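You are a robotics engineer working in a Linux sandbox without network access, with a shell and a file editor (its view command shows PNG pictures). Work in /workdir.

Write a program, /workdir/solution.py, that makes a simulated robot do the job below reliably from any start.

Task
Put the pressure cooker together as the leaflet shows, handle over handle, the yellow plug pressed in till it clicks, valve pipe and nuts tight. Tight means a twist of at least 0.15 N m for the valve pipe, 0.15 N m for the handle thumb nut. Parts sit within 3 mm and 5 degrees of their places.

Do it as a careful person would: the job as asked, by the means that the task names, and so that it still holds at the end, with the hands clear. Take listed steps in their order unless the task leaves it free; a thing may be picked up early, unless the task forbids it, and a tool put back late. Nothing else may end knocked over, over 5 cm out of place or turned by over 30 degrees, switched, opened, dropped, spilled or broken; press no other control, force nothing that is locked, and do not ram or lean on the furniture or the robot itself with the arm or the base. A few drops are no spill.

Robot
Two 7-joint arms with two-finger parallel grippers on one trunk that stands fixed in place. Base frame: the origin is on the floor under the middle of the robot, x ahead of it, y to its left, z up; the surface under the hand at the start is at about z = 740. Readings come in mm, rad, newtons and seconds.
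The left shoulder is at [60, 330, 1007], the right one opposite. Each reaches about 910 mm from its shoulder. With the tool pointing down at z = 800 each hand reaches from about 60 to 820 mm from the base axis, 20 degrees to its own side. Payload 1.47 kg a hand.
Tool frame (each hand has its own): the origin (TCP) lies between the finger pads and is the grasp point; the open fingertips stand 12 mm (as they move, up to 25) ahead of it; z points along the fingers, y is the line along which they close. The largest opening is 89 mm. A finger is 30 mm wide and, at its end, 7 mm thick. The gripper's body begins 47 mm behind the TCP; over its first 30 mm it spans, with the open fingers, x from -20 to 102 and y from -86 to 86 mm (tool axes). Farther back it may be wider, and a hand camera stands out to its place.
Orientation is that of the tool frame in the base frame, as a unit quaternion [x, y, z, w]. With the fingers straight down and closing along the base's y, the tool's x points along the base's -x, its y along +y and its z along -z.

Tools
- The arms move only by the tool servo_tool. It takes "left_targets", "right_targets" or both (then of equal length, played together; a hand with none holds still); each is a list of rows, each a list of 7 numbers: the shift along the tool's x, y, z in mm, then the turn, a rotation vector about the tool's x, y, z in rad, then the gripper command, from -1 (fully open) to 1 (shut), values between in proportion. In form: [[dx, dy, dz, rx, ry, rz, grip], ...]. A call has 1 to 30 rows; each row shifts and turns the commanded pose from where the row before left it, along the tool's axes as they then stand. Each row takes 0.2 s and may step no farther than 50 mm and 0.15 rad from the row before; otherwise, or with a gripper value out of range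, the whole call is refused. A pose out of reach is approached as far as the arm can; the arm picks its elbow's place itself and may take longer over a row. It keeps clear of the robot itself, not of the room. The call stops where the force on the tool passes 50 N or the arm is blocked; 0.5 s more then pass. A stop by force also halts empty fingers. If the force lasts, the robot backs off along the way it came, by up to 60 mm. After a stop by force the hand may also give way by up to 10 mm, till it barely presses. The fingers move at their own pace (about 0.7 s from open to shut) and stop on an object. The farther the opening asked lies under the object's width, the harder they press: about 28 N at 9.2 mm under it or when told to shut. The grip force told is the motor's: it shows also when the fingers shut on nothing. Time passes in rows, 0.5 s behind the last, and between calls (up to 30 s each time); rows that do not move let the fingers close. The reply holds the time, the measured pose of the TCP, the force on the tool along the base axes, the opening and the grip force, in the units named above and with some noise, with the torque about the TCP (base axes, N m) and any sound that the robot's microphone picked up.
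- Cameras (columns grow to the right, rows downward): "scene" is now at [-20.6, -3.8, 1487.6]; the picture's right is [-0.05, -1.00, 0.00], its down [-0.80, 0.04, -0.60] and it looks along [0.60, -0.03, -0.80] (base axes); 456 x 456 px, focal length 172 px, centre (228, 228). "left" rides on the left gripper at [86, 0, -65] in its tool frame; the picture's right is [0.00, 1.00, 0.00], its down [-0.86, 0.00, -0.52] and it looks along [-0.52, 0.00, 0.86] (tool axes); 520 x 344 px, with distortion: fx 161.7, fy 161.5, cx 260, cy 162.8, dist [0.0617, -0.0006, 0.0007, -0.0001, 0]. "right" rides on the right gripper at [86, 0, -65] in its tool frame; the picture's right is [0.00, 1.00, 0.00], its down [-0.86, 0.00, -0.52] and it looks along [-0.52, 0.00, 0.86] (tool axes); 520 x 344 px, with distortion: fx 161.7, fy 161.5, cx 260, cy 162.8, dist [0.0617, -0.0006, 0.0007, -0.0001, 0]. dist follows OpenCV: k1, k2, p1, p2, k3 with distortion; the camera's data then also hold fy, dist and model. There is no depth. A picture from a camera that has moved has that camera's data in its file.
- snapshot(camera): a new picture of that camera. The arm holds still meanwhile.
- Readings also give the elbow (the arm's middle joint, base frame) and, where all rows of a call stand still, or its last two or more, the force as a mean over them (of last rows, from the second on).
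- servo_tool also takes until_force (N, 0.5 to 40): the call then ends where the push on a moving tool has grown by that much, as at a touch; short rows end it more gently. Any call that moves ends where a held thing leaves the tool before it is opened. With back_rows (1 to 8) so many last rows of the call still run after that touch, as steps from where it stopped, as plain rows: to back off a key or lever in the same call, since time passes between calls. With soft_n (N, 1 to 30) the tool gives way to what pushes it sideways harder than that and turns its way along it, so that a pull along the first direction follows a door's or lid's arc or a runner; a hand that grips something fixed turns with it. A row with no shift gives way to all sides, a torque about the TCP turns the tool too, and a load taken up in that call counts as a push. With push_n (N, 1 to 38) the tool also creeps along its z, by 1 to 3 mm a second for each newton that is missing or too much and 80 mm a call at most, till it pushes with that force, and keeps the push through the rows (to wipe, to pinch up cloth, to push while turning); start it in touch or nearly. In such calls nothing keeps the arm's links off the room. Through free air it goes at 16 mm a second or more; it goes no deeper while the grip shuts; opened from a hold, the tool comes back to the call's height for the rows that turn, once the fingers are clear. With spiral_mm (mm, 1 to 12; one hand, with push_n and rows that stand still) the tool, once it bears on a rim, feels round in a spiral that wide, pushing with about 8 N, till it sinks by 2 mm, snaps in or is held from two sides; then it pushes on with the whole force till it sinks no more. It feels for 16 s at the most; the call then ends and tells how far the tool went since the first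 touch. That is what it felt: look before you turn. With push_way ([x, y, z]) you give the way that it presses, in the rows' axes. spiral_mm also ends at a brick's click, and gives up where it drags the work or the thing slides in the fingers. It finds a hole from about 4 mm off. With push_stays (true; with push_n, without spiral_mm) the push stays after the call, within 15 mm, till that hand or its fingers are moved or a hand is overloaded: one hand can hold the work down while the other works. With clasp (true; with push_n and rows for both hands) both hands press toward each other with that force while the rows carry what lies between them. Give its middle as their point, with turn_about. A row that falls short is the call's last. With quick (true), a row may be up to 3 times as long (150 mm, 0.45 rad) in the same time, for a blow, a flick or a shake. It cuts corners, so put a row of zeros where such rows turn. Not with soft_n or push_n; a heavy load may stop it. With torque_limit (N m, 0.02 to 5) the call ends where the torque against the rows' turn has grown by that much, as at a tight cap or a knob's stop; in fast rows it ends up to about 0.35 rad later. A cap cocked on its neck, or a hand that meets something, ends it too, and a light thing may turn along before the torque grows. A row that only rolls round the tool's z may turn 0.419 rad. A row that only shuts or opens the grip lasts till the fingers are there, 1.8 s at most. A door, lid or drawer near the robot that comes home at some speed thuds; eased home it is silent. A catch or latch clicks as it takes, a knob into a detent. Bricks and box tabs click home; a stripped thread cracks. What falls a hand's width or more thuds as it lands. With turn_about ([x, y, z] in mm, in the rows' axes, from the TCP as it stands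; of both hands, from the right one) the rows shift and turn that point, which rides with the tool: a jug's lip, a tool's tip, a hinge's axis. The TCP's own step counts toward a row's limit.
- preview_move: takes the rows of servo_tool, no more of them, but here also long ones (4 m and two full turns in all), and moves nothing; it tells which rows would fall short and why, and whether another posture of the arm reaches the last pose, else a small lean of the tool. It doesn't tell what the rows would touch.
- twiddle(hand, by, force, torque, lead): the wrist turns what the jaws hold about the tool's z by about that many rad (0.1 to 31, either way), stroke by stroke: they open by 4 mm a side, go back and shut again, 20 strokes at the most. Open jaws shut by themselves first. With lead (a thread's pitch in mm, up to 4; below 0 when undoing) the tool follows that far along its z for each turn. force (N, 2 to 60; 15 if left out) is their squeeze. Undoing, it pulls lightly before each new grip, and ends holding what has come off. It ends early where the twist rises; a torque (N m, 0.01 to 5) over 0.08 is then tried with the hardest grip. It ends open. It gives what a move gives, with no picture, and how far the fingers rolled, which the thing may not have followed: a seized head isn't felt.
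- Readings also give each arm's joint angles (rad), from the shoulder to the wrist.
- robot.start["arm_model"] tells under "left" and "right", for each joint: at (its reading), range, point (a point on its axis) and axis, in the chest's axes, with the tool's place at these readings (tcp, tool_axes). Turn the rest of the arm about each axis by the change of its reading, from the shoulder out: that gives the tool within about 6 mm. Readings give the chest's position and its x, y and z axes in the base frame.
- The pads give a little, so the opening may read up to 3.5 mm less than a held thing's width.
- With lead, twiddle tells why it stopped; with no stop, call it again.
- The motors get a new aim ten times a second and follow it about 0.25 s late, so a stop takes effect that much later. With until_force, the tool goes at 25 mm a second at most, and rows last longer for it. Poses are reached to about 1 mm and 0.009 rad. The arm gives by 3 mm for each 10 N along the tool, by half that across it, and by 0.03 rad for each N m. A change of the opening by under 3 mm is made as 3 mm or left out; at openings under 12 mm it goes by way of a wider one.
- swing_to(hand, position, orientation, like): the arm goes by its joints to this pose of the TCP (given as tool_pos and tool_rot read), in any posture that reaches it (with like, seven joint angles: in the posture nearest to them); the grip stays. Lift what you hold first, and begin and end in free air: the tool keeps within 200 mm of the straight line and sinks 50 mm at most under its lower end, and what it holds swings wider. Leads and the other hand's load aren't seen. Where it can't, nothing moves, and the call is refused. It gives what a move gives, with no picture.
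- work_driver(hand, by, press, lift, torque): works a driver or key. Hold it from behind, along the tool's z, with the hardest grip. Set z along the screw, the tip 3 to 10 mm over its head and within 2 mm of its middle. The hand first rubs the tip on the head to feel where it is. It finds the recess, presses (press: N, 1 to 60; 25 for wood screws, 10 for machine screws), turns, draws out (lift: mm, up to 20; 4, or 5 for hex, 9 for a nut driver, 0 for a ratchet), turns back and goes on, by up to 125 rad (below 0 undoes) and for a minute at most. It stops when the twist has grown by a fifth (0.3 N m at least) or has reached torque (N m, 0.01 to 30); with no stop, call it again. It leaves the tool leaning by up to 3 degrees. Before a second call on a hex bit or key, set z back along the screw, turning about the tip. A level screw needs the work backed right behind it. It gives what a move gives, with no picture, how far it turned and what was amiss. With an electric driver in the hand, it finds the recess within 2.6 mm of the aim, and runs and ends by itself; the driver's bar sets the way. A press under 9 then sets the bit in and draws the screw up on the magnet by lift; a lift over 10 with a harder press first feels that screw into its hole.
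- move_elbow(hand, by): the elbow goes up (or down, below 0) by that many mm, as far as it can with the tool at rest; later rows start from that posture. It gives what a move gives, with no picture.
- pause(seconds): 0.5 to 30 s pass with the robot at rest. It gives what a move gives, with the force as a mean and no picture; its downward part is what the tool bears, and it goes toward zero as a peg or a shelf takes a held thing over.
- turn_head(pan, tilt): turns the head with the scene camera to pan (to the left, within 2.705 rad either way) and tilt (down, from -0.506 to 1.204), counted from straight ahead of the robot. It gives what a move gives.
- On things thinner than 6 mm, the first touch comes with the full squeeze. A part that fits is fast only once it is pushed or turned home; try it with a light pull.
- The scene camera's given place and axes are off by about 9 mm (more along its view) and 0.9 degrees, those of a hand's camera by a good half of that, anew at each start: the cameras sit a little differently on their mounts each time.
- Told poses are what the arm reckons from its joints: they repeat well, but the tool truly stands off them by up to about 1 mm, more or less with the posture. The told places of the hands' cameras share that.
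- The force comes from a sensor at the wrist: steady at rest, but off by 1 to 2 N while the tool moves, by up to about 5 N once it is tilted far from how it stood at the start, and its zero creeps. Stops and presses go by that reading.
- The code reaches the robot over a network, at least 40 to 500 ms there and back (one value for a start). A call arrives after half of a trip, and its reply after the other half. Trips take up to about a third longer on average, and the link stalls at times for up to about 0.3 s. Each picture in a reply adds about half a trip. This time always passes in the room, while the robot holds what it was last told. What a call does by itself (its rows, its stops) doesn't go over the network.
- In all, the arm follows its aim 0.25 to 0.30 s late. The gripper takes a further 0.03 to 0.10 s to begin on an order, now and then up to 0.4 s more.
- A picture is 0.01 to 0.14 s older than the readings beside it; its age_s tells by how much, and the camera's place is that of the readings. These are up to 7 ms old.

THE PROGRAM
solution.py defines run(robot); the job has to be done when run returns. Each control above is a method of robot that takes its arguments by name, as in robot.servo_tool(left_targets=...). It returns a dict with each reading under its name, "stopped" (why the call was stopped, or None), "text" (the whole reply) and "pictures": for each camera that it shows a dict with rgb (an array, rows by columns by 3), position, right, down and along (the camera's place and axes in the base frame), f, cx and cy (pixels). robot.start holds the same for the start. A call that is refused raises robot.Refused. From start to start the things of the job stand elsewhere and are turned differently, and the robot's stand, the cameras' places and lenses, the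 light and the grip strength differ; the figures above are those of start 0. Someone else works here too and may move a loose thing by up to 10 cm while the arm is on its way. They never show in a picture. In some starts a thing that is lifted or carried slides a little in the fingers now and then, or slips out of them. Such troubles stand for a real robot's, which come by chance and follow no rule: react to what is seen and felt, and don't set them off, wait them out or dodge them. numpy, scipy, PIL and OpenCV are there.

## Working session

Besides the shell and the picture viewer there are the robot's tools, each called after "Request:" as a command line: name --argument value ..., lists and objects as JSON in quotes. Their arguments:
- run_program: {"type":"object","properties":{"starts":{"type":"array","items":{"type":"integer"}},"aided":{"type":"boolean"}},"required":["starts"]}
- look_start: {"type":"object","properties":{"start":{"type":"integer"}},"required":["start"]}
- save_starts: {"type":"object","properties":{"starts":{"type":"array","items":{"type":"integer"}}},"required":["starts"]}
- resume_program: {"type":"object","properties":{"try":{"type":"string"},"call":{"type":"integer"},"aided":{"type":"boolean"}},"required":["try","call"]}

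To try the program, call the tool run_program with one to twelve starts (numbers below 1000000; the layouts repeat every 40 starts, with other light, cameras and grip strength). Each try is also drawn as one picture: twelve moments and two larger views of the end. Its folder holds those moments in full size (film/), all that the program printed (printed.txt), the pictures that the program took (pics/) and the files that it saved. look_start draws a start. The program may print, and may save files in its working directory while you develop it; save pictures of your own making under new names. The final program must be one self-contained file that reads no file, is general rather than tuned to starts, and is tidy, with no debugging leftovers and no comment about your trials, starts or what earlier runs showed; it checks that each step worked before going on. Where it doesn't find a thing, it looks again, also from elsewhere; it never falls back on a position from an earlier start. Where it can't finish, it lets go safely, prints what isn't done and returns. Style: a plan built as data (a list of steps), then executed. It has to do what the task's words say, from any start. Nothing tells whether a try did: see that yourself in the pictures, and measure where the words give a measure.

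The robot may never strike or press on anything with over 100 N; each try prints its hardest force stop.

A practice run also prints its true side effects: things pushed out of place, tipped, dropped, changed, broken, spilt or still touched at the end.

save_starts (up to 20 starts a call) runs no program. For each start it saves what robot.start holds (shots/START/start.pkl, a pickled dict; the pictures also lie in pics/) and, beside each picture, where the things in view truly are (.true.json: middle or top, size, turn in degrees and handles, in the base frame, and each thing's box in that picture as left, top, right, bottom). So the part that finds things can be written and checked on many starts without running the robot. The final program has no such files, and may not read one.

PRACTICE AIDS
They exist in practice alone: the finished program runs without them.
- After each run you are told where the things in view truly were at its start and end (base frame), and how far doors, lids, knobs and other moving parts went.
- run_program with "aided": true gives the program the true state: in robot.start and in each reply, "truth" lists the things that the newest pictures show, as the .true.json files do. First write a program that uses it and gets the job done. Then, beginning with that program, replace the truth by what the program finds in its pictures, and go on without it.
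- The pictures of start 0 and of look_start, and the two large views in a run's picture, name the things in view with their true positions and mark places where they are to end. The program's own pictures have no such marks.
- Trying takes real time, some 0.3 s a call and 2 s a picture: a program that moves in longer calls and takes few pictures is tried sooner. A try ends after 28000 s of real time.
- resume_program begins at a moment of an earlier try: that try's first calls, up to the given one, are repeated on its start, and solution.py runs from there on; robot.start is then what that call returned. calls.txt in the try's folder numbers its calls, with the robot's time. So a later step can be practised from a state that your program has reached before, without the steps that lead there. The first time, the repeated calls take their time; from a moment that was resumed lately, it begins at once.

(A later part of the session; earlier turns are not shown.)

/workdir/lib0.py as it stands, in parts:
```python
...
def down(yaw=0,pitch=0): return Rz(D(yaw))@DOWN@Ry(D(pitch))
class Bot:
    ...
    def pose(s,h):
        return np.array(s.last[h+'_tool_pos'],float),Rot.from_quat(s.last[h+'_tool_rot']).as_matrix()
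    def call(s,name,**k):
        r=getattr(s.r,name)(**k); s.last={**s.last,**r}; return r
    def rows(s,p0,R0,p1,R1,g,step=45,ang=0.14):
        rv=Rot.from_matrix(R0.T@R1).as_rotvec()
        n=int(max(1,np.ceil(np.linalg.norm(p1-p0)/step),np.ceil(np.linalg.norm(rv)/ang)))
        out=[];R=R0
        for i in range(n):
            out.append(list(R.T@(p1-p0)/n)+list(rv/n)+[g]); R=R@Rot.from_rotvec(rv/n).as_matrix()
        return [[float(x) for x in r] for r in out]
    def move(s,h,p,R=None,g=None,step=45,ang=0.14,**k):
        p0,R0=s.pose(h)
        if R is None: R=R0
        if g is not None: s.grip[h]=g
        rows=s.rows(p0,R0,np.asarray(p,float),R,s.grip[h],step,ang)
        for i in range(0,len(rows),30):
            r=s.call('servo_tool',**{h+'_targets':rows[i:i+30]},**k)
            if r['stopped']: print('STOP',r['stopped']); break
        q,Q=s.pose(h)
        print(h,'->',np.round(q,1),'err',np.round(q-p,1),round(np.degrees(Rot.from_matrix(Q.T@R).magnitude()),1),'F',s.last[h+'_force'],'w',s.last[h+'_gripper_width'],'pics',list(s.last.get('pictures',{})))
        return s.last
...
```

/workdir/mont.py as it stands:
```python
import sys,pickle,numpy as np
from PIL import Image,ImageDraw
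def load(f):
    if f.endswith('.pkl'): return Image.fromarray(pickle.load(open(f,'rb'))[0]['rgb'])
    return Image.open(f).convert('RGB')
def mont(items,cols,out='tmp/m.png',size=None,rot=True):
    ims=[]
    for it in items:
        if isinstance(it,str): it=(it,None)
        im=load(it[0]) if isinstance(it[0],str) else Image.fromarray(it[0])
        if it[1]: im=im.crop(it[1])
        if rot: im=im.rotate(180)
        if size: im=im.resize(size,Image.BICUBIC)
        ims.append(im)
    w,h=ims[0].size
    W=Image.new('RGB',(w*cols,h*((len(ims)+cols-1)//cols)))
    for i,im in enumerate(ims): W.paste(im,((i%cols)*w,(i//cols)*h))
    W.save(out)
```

View /workdir/tmp/m.png

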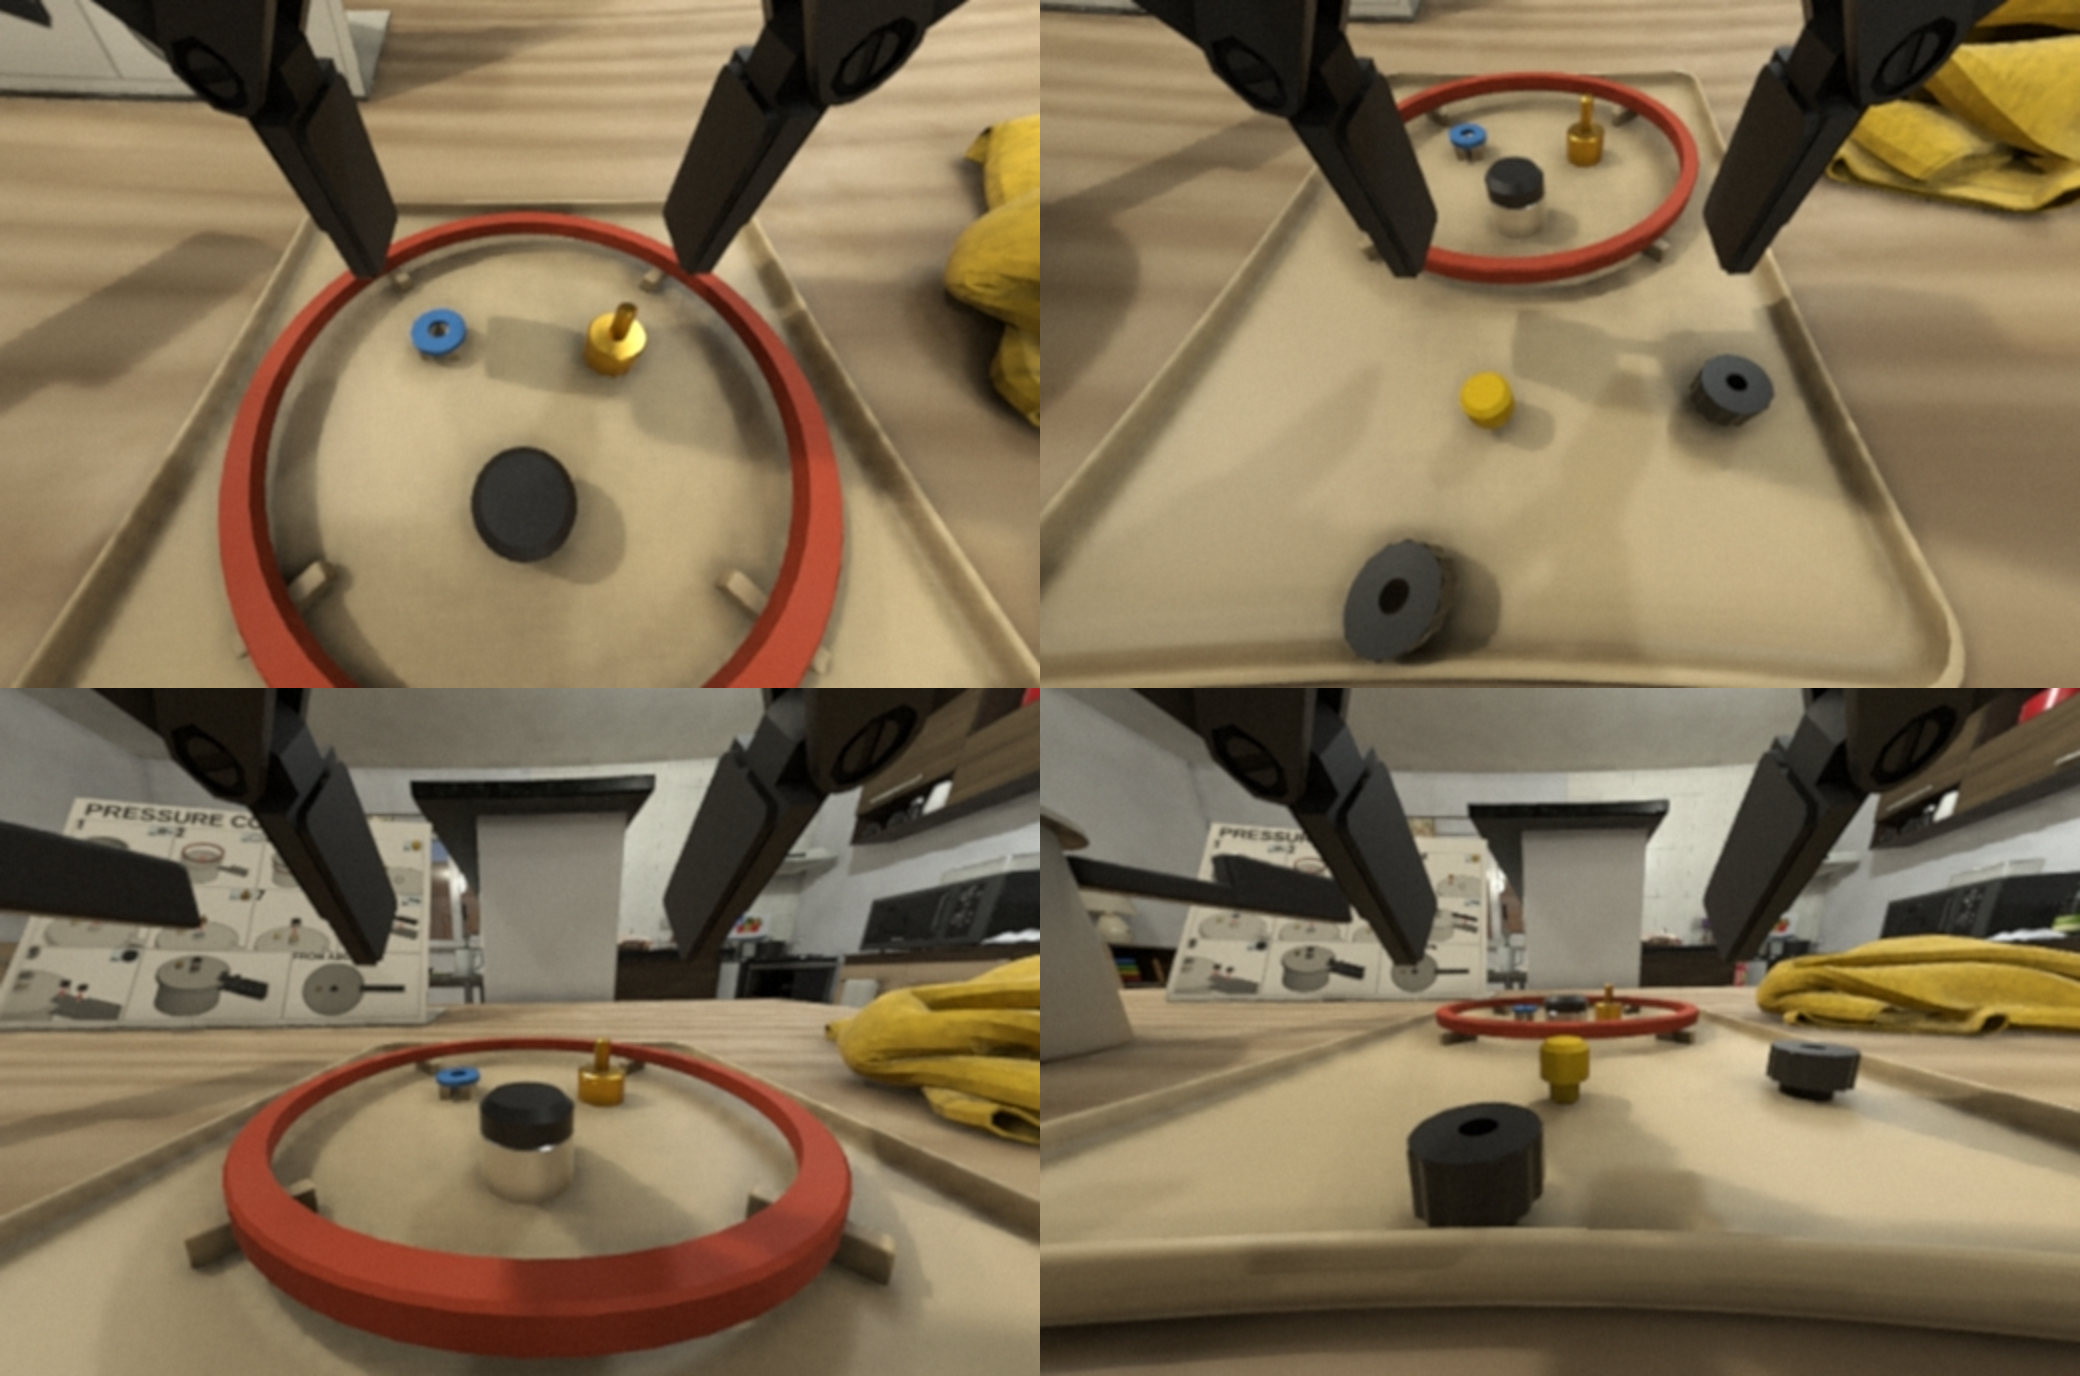

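```bash
cd /workdir; python3 -c "
from mont import *
mont(['runs/006_start0/%s.pkl'%i for i in ('b1','b2','b3','b4')],2,size=(1040,688))
mont(['runs/006_start0/%s.pkl'%i for i in ('a8','a9','a10','b0')],2,size=(1040,688),out='tmp/m2.png')"
```

```text
(no output)
```

View /workdir/tmp/m.png

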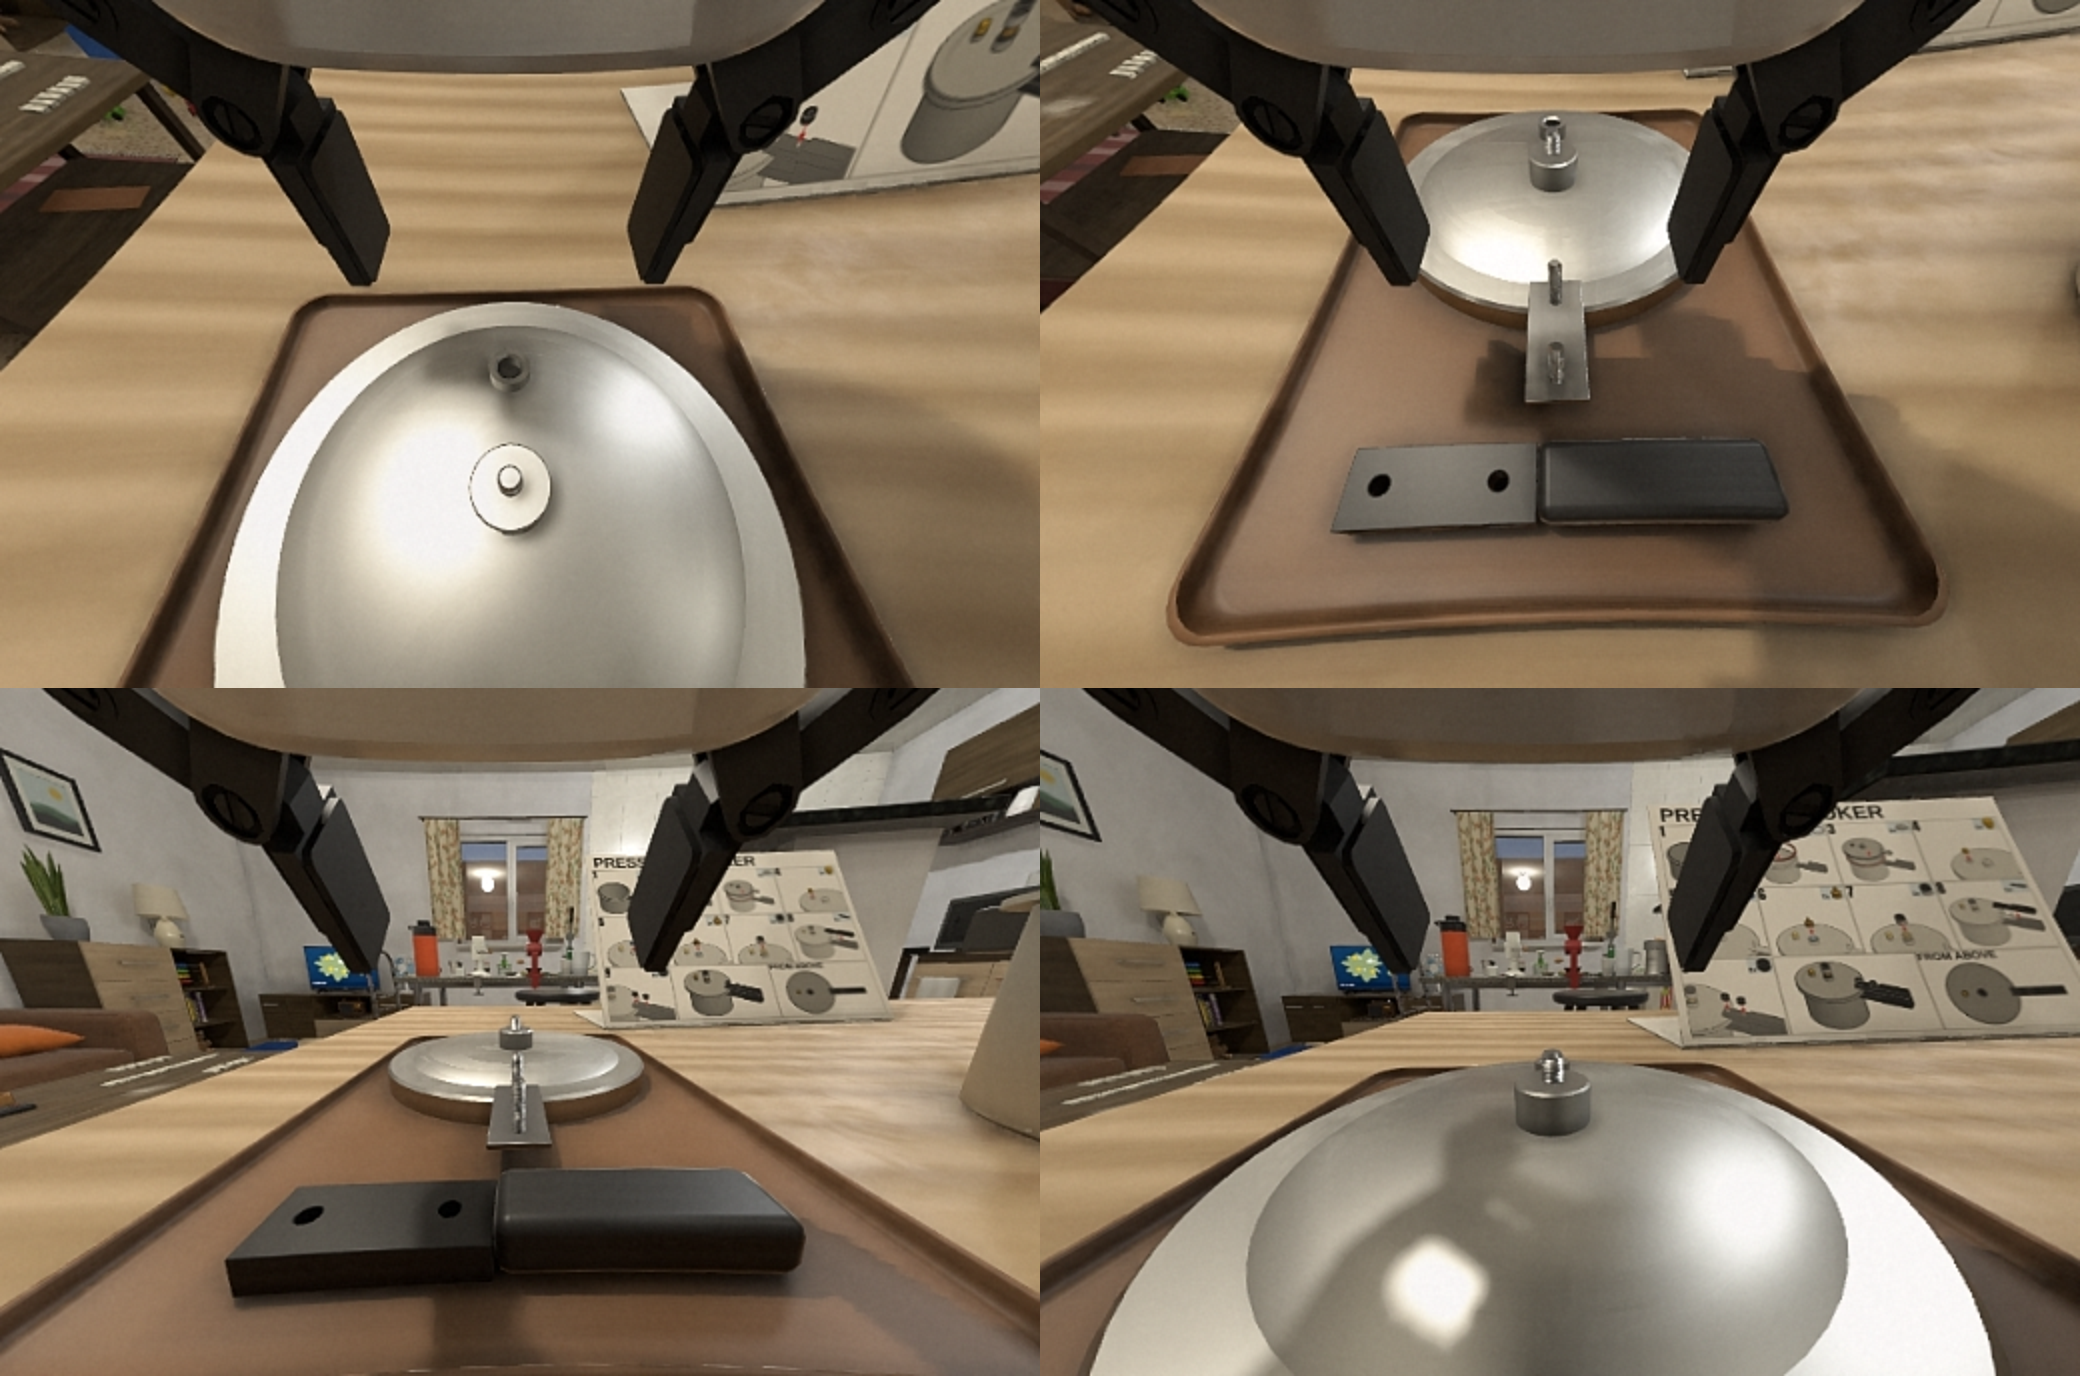

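View /workdir/tmp/m2.png

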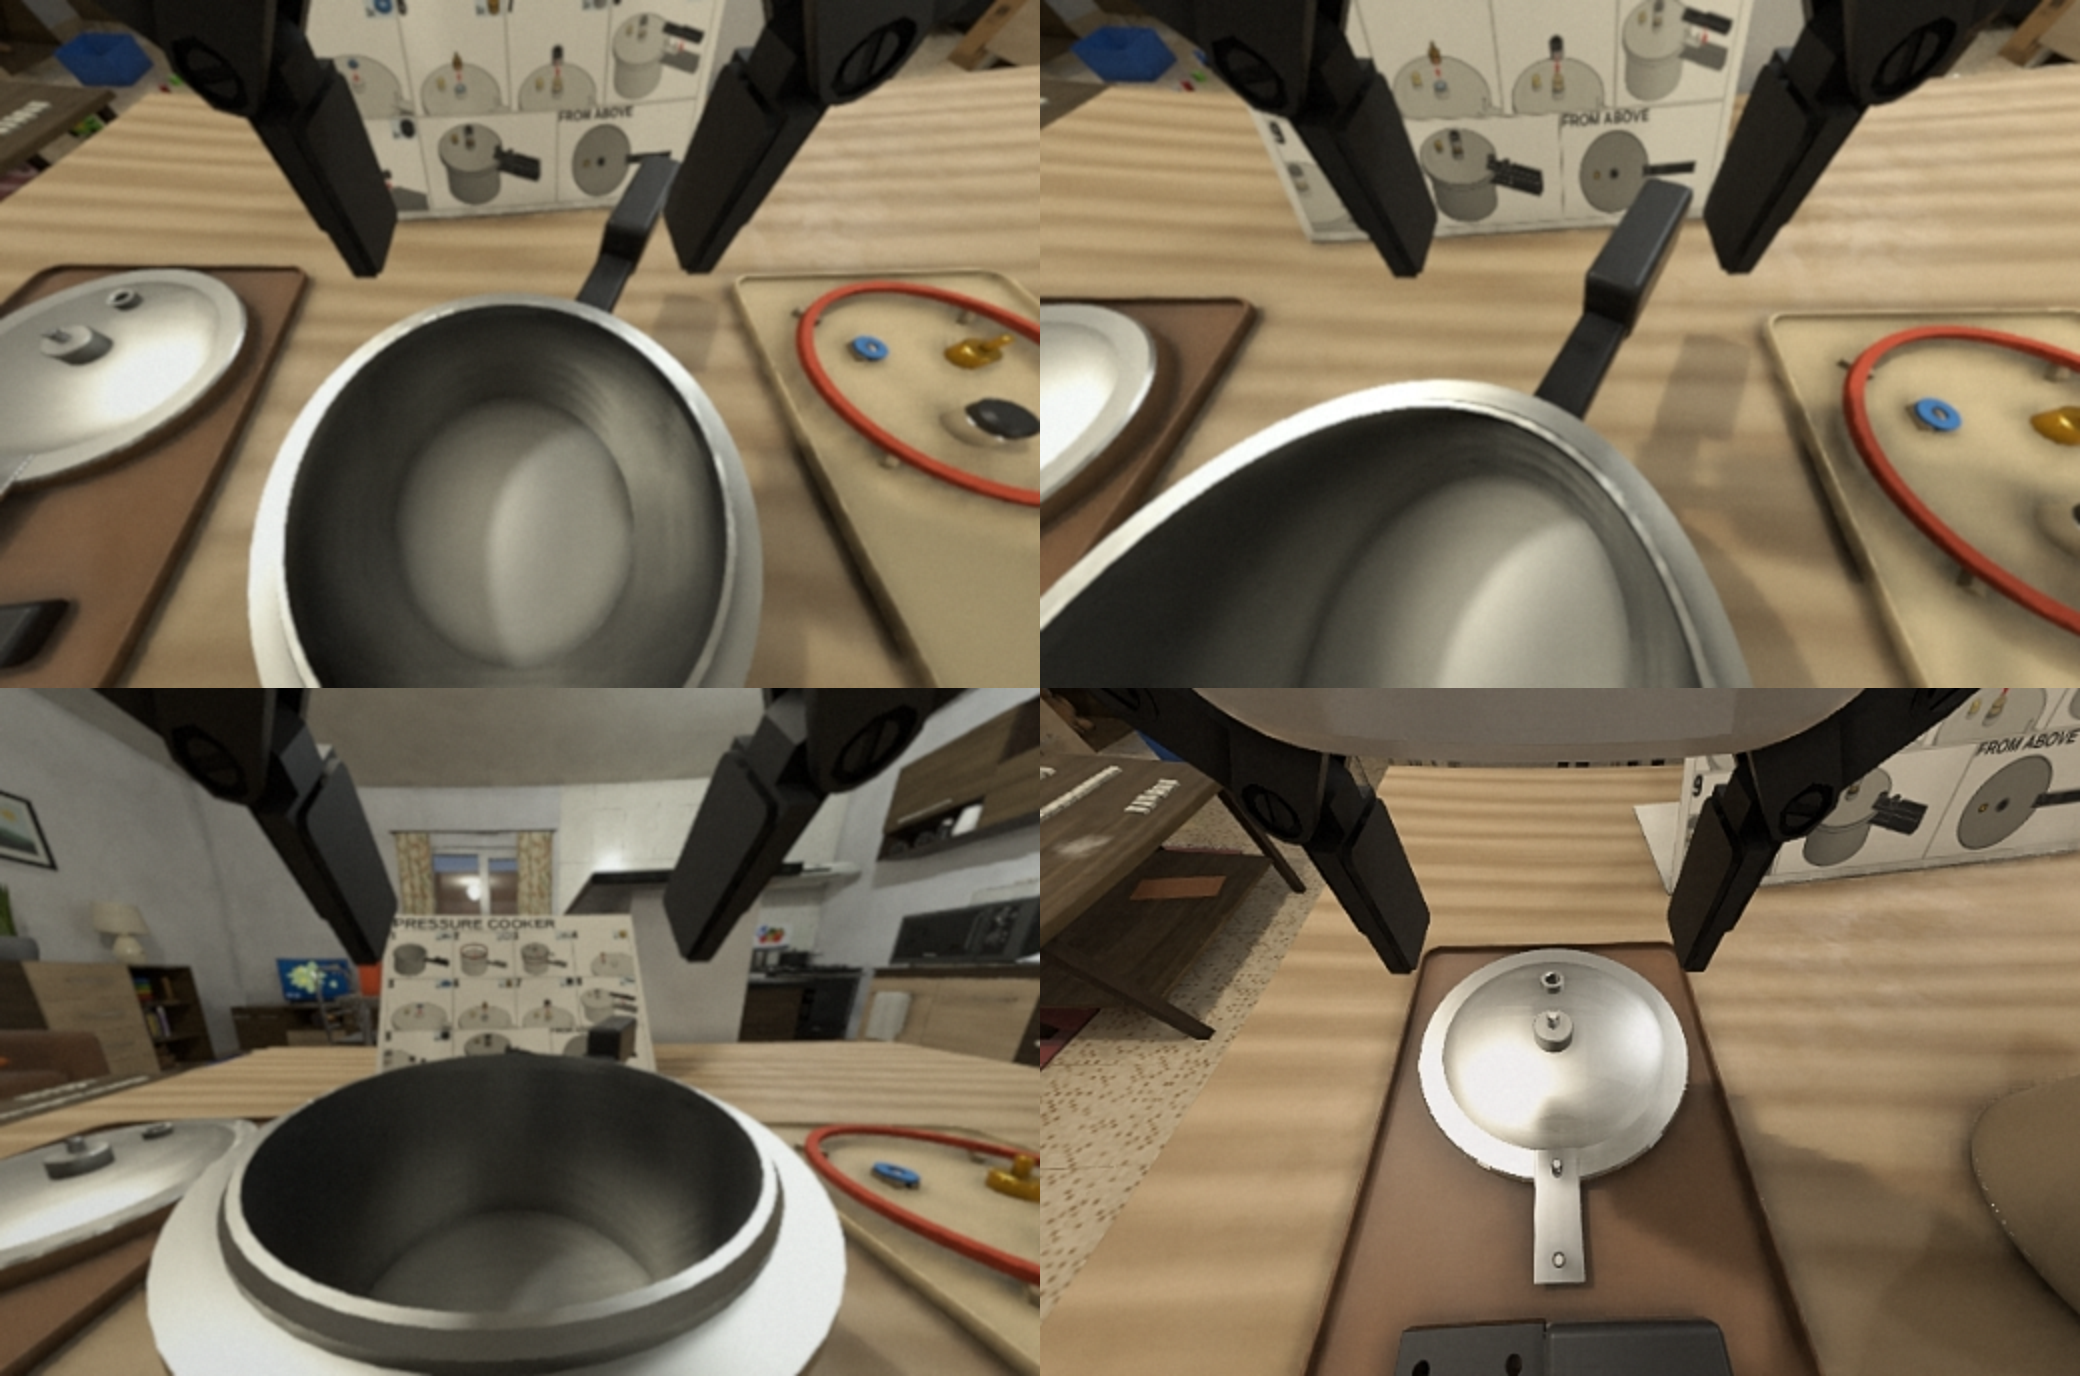

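```bash
cd /workdir; cat > truthlib.py <<'E'
import json,pickle,numpy as np
short={'small pressure cooker pot':'pot','lid gasket':'gask','small pressure cooker lid':'lid','valve washer':'wash','valve weight':'wt','lid handle':'hdl','safety plug':'plug','valve pipe':'pipe','handle thumb nut':'nut'}
def truth(s):
    th={}
    for c in ['scene','left','right']:
        d=json.load(open(f'/workdir/shots/{s%40}/pics/000_{c}.true.json'))
        for t in d['things']: th[(t['name'],tuple(t['centre']))]=t
    o={}
    for t in th.values(): o.setdefault(short.get(t['name'],t['name']),[]).append(t)
    return o
E
python3 - <<'E'
import sys; sys.path.insert(0,'/workdir')
from truthlib import *
o=[]
for s in range(40):
    t=truth(s); p=t['pot'][0]; a=np.radians(p['yaw']); u=np.array([np.cos(a),np.sin(a)]); c=np.array(p['centre'][:2])-70.5*u
    l=t['lid'][0]; b=np.radians(l['yaw']); lc=np.array(l['centre'][:2])-23.5*np.array([np.cos(b),np.sin(b)])
    o.append(f"{s}:({c[0]:.0f},{c[1]:.0f}) y{p['yaw']:.0f} R{np.hypot(*(c-[60,-330])):.0f} L{np.hypot(*(c-[60,330])):.0f} lid{np.hypot(*(lc-[60,330])):.0f}")
for i in range(0,40,3): print(' | '.join(o[i:i+3]))
E
cat lib0.py > solution.py; cat >> solution.py <<'E'
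def run(robot):
    b=Bot(robot)
    h='right'
    R=down(0,0)
    P=np.array([470,-180,800.])
    b.move(h,P+[0,0,150],R); b.move(h,P,R)
    def show(tag):
        p,Q=b.pose(h); print(tag,np.round(p-P,2),np.round(Rot.from_matrix(Q@R.T).as_rotvec()*1000,1),b.last[h+'_force'],b.last[h+'_gripper_width'],b.last['t'])
    for i in range(3):
        b.call('servo_tool',right_targets=[[0,0,0,0,0,0,-1]]); show('zero')
    for i in range(4):
        b.call('servo_tool',right_targets=[[0.3,0,0,0,0,0,-1]]); show('x.3')
    for i in range(3):
        b.call('servo_tool',right_targets=[[-0.3,0,0,0,0,0,-1]]); show('x-.3')
    for i in range(3):
        b.call('pause',seconds=0.5); show('pause')
    for i in range(3):
        p,Q=b.pose(h); b.call('servo_tool',right_targets=b.rows(p,Q,P,R,-1)); show('fix')
    for g in [-1,-0.6,-0.2,0.2,0.5,0.75,1]:
        b.call('servo_tool',right_targets=[[0,0,0,0,0,0,g]])
        p,Q=b.pose(h); b.call('servo_tool',right_targets=b.rows(p,Q,np.array([470,-180,772.]),R,g))
        r=b.call('servo_tool',right_targets=[[0,0,1.5,0,0,0,g]]*20,until_force=3)
        print(g,r['stopped'],r[h+'_tool_pos'],r[h+'_force'],r[h+'_gripper_width'])
        if g==1: print(r['text'])
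        b.call('servo_tool',right_targets=[[0,0,-22,0,0,0,g]])
    print(robot.preview_move(right_targets=[[-400,0,0,0,0,0,-1]])['text'])
E

```

```text
0:(565,-38) y-27 R584 L625 lid624 | 1:(728,38) y-91 R763 L729 lid621 | 2:(738,-71) y147 R726 L788 lid670
3:(744,-20) y-160 R751 L769 lid621 | 4:(702,108) y-83 R778 L680 lid681 | 5:(617,148) y-90 R734 L586 lid607
6:(667,43) y-83 R713 L672 lid655 | 7:(606,9) y-15 R643 L633 lid659 | 8:(811,45) y-155 R839 L803 lid664
9:(725,-37) y168 R727 L759 lid609 | 10:(738,62) y-166 R784 L729 lid672 | 11:(577,96) y-29 R670 L568 lid613
12:(739,36) y177 R772 L740 lid602 | 13:(703,52) y-160 R748 L701 lid618 | 14:(692,98) y-81 R763 L673 lid670
15:(654,159) y-89 R770 L618 lid631 | 16:(764,59) y-155 R804 L754 lid652 | 17:(573,-121) y-2 R554 L682 lid632
18:(643,-93) y1 R629 L720 lid625 | 19:(746,52) y-176 R785 L741 lid670 | 20:(706,88) y178 R770 L690 lid597
21:(641,-42) y-7 R648 L690 lid615 | 22:(583,22) y-22 R630 L606 lid611 | 23:(655,211) y-104 R804 L607 lid694
24:(535,-21) y35 R567 L591 lid616 | 25:(779,-36) y179 R777 L807 lid666 | 26:(698,44) y-85 R740 L699 lid659
27:(734,129) y-156 R816 L704 lid623 | 28:(617,22) y-11 R659 L636 lid664 | 29:(737,97) y-94 R801 L716 lid659
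30:(640,153) y-94 R755 L606 lid558 | 31:(791,2) y-175 R803 L801 lid640 | 32:(552,-49) y-3 R566 L621 lid601
33:(752,8) y149 R770 L764 lid627 | 34:(730,82) y167 R786 L714 lid605 | 35:(751,-79) y175 R735 L803 lid614
36:(709,37) y-159 R746 L712 lid621 | 37:(641,87) y-4 R715 L629 lid624 | 38:(722,28) y167 R752 L727 lid671
39:(705,-122) y101 R678 L788 lid619
```

Request:
run_program --starts '[0]' --aided true

```text
start 0: the program ran to its end; ended at 70 s after 47 calls; force stops 0; side effects: none; picture: runs/007_start0/film.png
truly, at the start (base frame, mm): small pressure cooker pot middle [628.0, -70.0, 805.0], turned -27.0 degrees; lid gasket middle [663.0, -367.0, 756.0], turned -91.0 degrees; small pressure cooker lid middle [660.0, 296.0, 767.0], turned -179.0 degrees; valve washer middle [688.0, -333.0, 753.0], turned -91.0 degrees; valve weight middle [623.0, -367.0, 757.0], turned -91.0 degrees; lid handle middle [509.0, 292.0, 753.0], turned -89.0 degrees; safety plug middle [513.0, -365.0, 754.0], turned -91.0 degrees; valve pipe middle [682.0, -402.0, 759.0], turned -91.0 degrees; handle thumb nut middle [463.0, -350.0, 752.0], turned -119.0 degrees; handle thumb nut middle [518.0, -444.0, 752.0], turned -27.0 degrees; beige tray middle [613.0, -366.0, 746.0], turned -91.0 degrees; brown tray middle [634.0, 295.0, 746.0], turned -89.0 degrees
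truly, at the end (base frame, mm): small pressure cooker pot middle [628.0, -70.0, 805.0], turned -27.0 degrees; lid gasket middle [663.0, -367.0, 756.0], turned -91.0 degrees; small pressure cooker lid middle [660.0, 296.0, 767.0], turned -179.0 degrees; valve washer middle [688.0, -333.0, 753.0], turned -91.0 degrees; valve weight middle [623.0, -367.0, 757.0], turned -91.0 degrees; lid handle middle [509.0, 292.0, 753.0], turned -89.0 degrees; safety plug middle [513.0, -365.0, 754.0], turned -91.0 degrees; valve pipe middle [682.0, -402.0, 759.0], turned -91.0 degrees; handle thumb nut middle [463.0, -350.0, 752.0], turned -119.0 degrees; handle thumb nut middle [518.0, -444.0, 752.0], turned -27.0 degrees; beige tray middle [613.0, -366.0, 746.0], turned -91.0 degrees; brown tray middle [634.0, 295.0, 746.0], turned -89.0 degrees
 commanded pose now lies on the row's line, as far along as the tool got [470.2, -179.2, 752.3] [-0.1, -0.5, 0.3] 88.8
-0.6 stopped in row 12 (right hand): the force on the tool changed by as much as was asked; the commanded pose now lies on the row's line, as far along as the tool got [470.3, -179.9, 758.3] [0.1, -0.8, 0.0] 70.8
-0.2 stopped in row 9 (right hand): the force on the tool changed by as much as was asked; the commanded pose now lies on the row's line, as far along as the tool got [470.8, -179.4, 762.3] [-0.4, -0.5, 0.6] 52.9
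0.2 stopped in row 7 (right hand): the force on the tool changed by as much as was asked; the commanded pose now lies on the row's line, as far along as the tool got [470.0, -179.5, 764.6] [-0.1, -0.3, 0.3] 36.1
0.5 stopped in row 7 (right hand): the force on the tool changed by as much as was asked; the commanded pose now lies on the row's line, as far along as the tool got [470.8, -180.1, 765.1] [0.2, 0.0, 0.1] 22.1
0.75 stopped in row 6 (right hand): the force on the tool changed by as much as was asked; the commanded pose now lies on the row's line, as far along as the tool got [470.7, -179.8, 765.3] [0.1, -0.3, 0.2] 10.9
1 stopped in row 7 (right hand): the force on the tool changed by as much as was asked; the commanded pose now lies on the row's line, as far along as the tool got [470.4, -180.2, 764.4] [0.1, -0.2, 0.2] 0.0
t: 68.3
left_tool_pos: [452.3, 96.8, 1054.1]
left_tool_rot: [0.001, 1.0, 0.0, 0.0]
left_force: [0.1, 0.0, -0.3]
left_wrist_torque: [0.01, 0.04, 0.0]
left_gripper_width: 88.8
left_grip_force: 0.1
left_joint angles: [0.483, -0.079, 0.051, 1.878, 0.003, 1.342, -2.611]
left_elbow: [85.0, 314.1, 1302.8]
right_tool_pos: [470.4, -180.2, 764.4]
right_tool_rot: [0.003, 1.0, 0.001, -0.003]
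right_force: [0.1, -0.2, 0.2]
right_wrist_torque: [0.0, -0.02, -0.01]
right_gripper_width: 0.0
right_grip_force: 22.9
right_joint angles: [-0.883, 0.798, 1.237, 2.283, -1.056, 0.885, -2.063]
right_elbow: [239.2, -470.1, 1198.8]
right joints allow a turn about the tool's z of: [5.76, -1.047]
chest position: [0.2, 0.1, 1007.2]
chest axes: [[1.0, 0.0, 0.0], [0.0, 1.0, 0.0], [0.0, 0.0, 1.0]]
head pan, tilt: [-0.047, 0.93]
stopped in row 7 (right hand): the force on the tool changed by as much as was asked; the commanded pose now lies on the row's line, as far along as the tool got
right hand would fall short: row 1 (row 1: the arm is stretched; short by 103.0 mm and 0.0 rad; no clear posture reaches the last pose from here)
```

```bash
cd /workdir; head -19 runs/007_start0/printed.txt | cut -c1-150
```

```text
right -> [ 470.1 -180.1  949.8] err [ 0.1 -0.1 -0.2] 0.2 F [0.3, -0.4, -0.1] w 88.8 pics []
right -> [ 469.3 -180.2  800.2] err [-0.7 -0.2  0.2] 0.2 F [-0.3, -0.1, 0.1] w 88.8 pics []
zero [-0.6 -0.1  0.5] [0. 2. 2.] [-0.5, 0.0, -0.1] 88.8 4.9
zero [-0.6 -0.1  0.5] [0. 2. 2.] [-0.4, 0.0, 0.1] 88.8 6.1
zero [-0.6 -0.1  0.5] [0. 2. 2.] [-0.4, -0.2, 0.2] 88.8 7.2
x.3 [-0.6 -0.1  0.5] [0. 2. 2.] [-0.6, -0.2, 0.0] 88.8 8.5
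x.3 [-0.6 -0.1  0.4] [0. 2. 2.] [-0.6, -0.2, 0.1] 88.8 9.7
x.3 [-0.6 -0.1  0.5] [0. 2. 2.] [-0.3, -0.1, 0.1] 88.8 10.8
x.3 [-1.5  0.1  0.5] [0. 2. 2.] [-0.4, -0.3, -0.1] 88.8 12.0
x-.3 [-0.6 -0.1  0.4] [0. 2. 2.] [-0.4, -0.3, -0.2] 88.8 13.2
x-.3 [-0.6 -0.1  0.4] [0. 2. 2.] [-0.3, -0.2, -0.3] 88.8 14.4
x-.3 [-0.6 -0.1  0.4] [0. 2. 2.] [-0.4, -0.1, -0.2] 88.8 15.6
pause [-0.6 -0.1  0.4] [0. 2. 2.] [-0.4, -0.1, -0.3] 88.8 17.1
pause [-0.6 -0.1  0.4] [0. 2. 2.] [-0.3, -0.1, -0.2] 88.8 18.5
pause [-0.6 -0.1  0.4] [0. 2. 2.] [-0.3, -0.2, -0.1] 88.8 19.9
fix [ 0.6 -0.1  0.2] [0. 2. 2.] [-0.1, 0.2, -0.5] 88.8 21.2
fix [-0.3  0.3  0.3] [ 0. -6. -6.] [-0.1, -0.3, 0.1] 88.8 22.3
fix [-0.3  0.2 -0.8] [0. 2. 4.] [-0.2, -0.1, -0.1] 88.8 23.5
-1 stopped in row 16 (right hand): the force on the tool changed by as much as was asked; the commanded pose now lies on the row's line, as far along 
```

```bash
cd /workdir; cat > vis0.py <<'E'
import numpy as np, cv2, pickle
def proj(p,P):
    P=np.asarray(P,float); d=P-p['position']
    z=d@p['along']; z=np.where(z>1,z,np.nan); x=d@p['right']/z; y=d@p['down']/z
    if 'dist' in p:
        k1,k2,p1,p2,k3=p['dist']; r2=x*x+y*y; k=1+r2*(k1+r2*(k2+r2*k3))
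        x,y=x*k+2*p1*x*y+p2*(r2+2*x*x),y*k+p1*(r2+2*y*y)+2*p2*x*y
    return np.stack([p['f']*x+p['cx']-0.5,p.get('fy',p['f'])*y+p['cy']-0.5],-1)
def ortho(p,x0,x1,y0,y1,z,res):
    xs=np.arange(x1,x0,-res); ys=np.arange(y1,y0,-res)
    X,Y=np.meshgrid(xs,ys,indexing='ij')
    uv=np.nan_to_num(proj(p,np.stack([X,Y,np.full_like(X,z)],-1)),nan=-9).astype(np.float32)
    return cv2.remap(p['rgb'],uv[...,0],uv[...,1],cv2.INTER_CUBIC)
E
python3 - <<'E'
from vis0 import *
from mont import *
ims=[]
for s in (1,7,8,12,23,30,31,33,39):
    d=pickle.load(open(f'shots/{s}/start.pkl','rb')); p=d['pictures']['scene']
    o=ortho(p,300,1050,-650,650,740,2.5)
    for x in (400,450,500): o[int((1050-x)/2.5),::4]=(0,255,0)
    cv2.putText(o,str(s),(5,20),0,0.7,(255,255,0),2)
    ims.append((o,None))
mont(ims,3,rot=False)
for s in range(0,40,4):
    d=pickle.load(open(f'shots/{s}/start.pkl','rb'))
    print(s,d['left_tool_pos'],d['right_tool_pos'],d['left_joint angles'][6],d['right_joint angles'][6],d['chest position'],[round(p['f']) for p in d['pictures'].values()],d['pictures']['scene']['position'],d['pictures']['left']['rgb'].shape)
E
```

```text
0 [452.3, 96.8, 1054.1] [509.4, -361.3, 1043.9] -2.611 -2.599 [0.2, 0.1, 1007.2] [172, 162, 162] [ -20.6   -3.8 1487.6] (344, 520, 3)
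4 [376.7, 106.6, 1100.2] [337.8, -618.9, 1119.7] -2.461 2.346 [0.1, -0.1, 1007.0] [213, 162, 162] [ -16.6    7.2 1493.1] (344, 520, 3)
8 [378.7, 98.6, 1087.4] [323.0, -219.7, 1132.0] -2.457 -2.405 [-0.1, -0.0, 1007.0] [222, 162, 162] [ -13.4    5.3 1497.5] (344, 520, 3)
12 [373.7, 117.4, 1137.0] [404.7, -224.5, 1036.0] -2.471 -2.41 [0.0, -0.0, 1007.0] [211, 162, 162] [ -17.2   11.2 1492.8] (344, 520, 3)
16 [377.8, 102.2, 1109.6] [330.8, -624.6, 1046.0] -2.508 2.388 [0.1, 0.0, 1006.9] [194, 162, 162] [ -21.9    8.2 1486.5] (344, 520, 3)
20 [444.9, 127.3, 1050.5] [360.7, -152.6, 1086.3] -2.601 -2.436 [-0.2, 0.1, 1007.1] [178, 162, 162] [ -16.8    9.  1493. ] (344, 520, 3)
24 [431.5, 167.0, 1068.9] [402.5, -228.4, 1069.4] -2.674 -2.426 [0.0, 0.1, 1006.9] [206, 162, 162] [ -15.2    9.3 1495.2] (344, 520, 3)
28 [382.8, 81.9, 1104.4] [321.6, -633.3, 1080.3] -2.471 2.293 [0.0, 0.1, 1007.1] [226, 162, 162] [ -15.8    6.4 1494. ] (344, 520, 3)
32 [386.2, 64.3, 1116.7] [341.1, -191.8, 1125.4] -2.47 -2.402 [-0.0, -0.0, 1007.0] [179, 162, 162] [ -16.4    8.8 1493.5] (344, 520, 3)
36 [378.8, 99.8, 1113.3] [333.0, -206.3, 1125.9] -2.505 -2.402 [-0.2, -0.2, 1006.9] [201, 162, 162] [ -18.6   10.2 1490.8] (344, 520, 3)
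```

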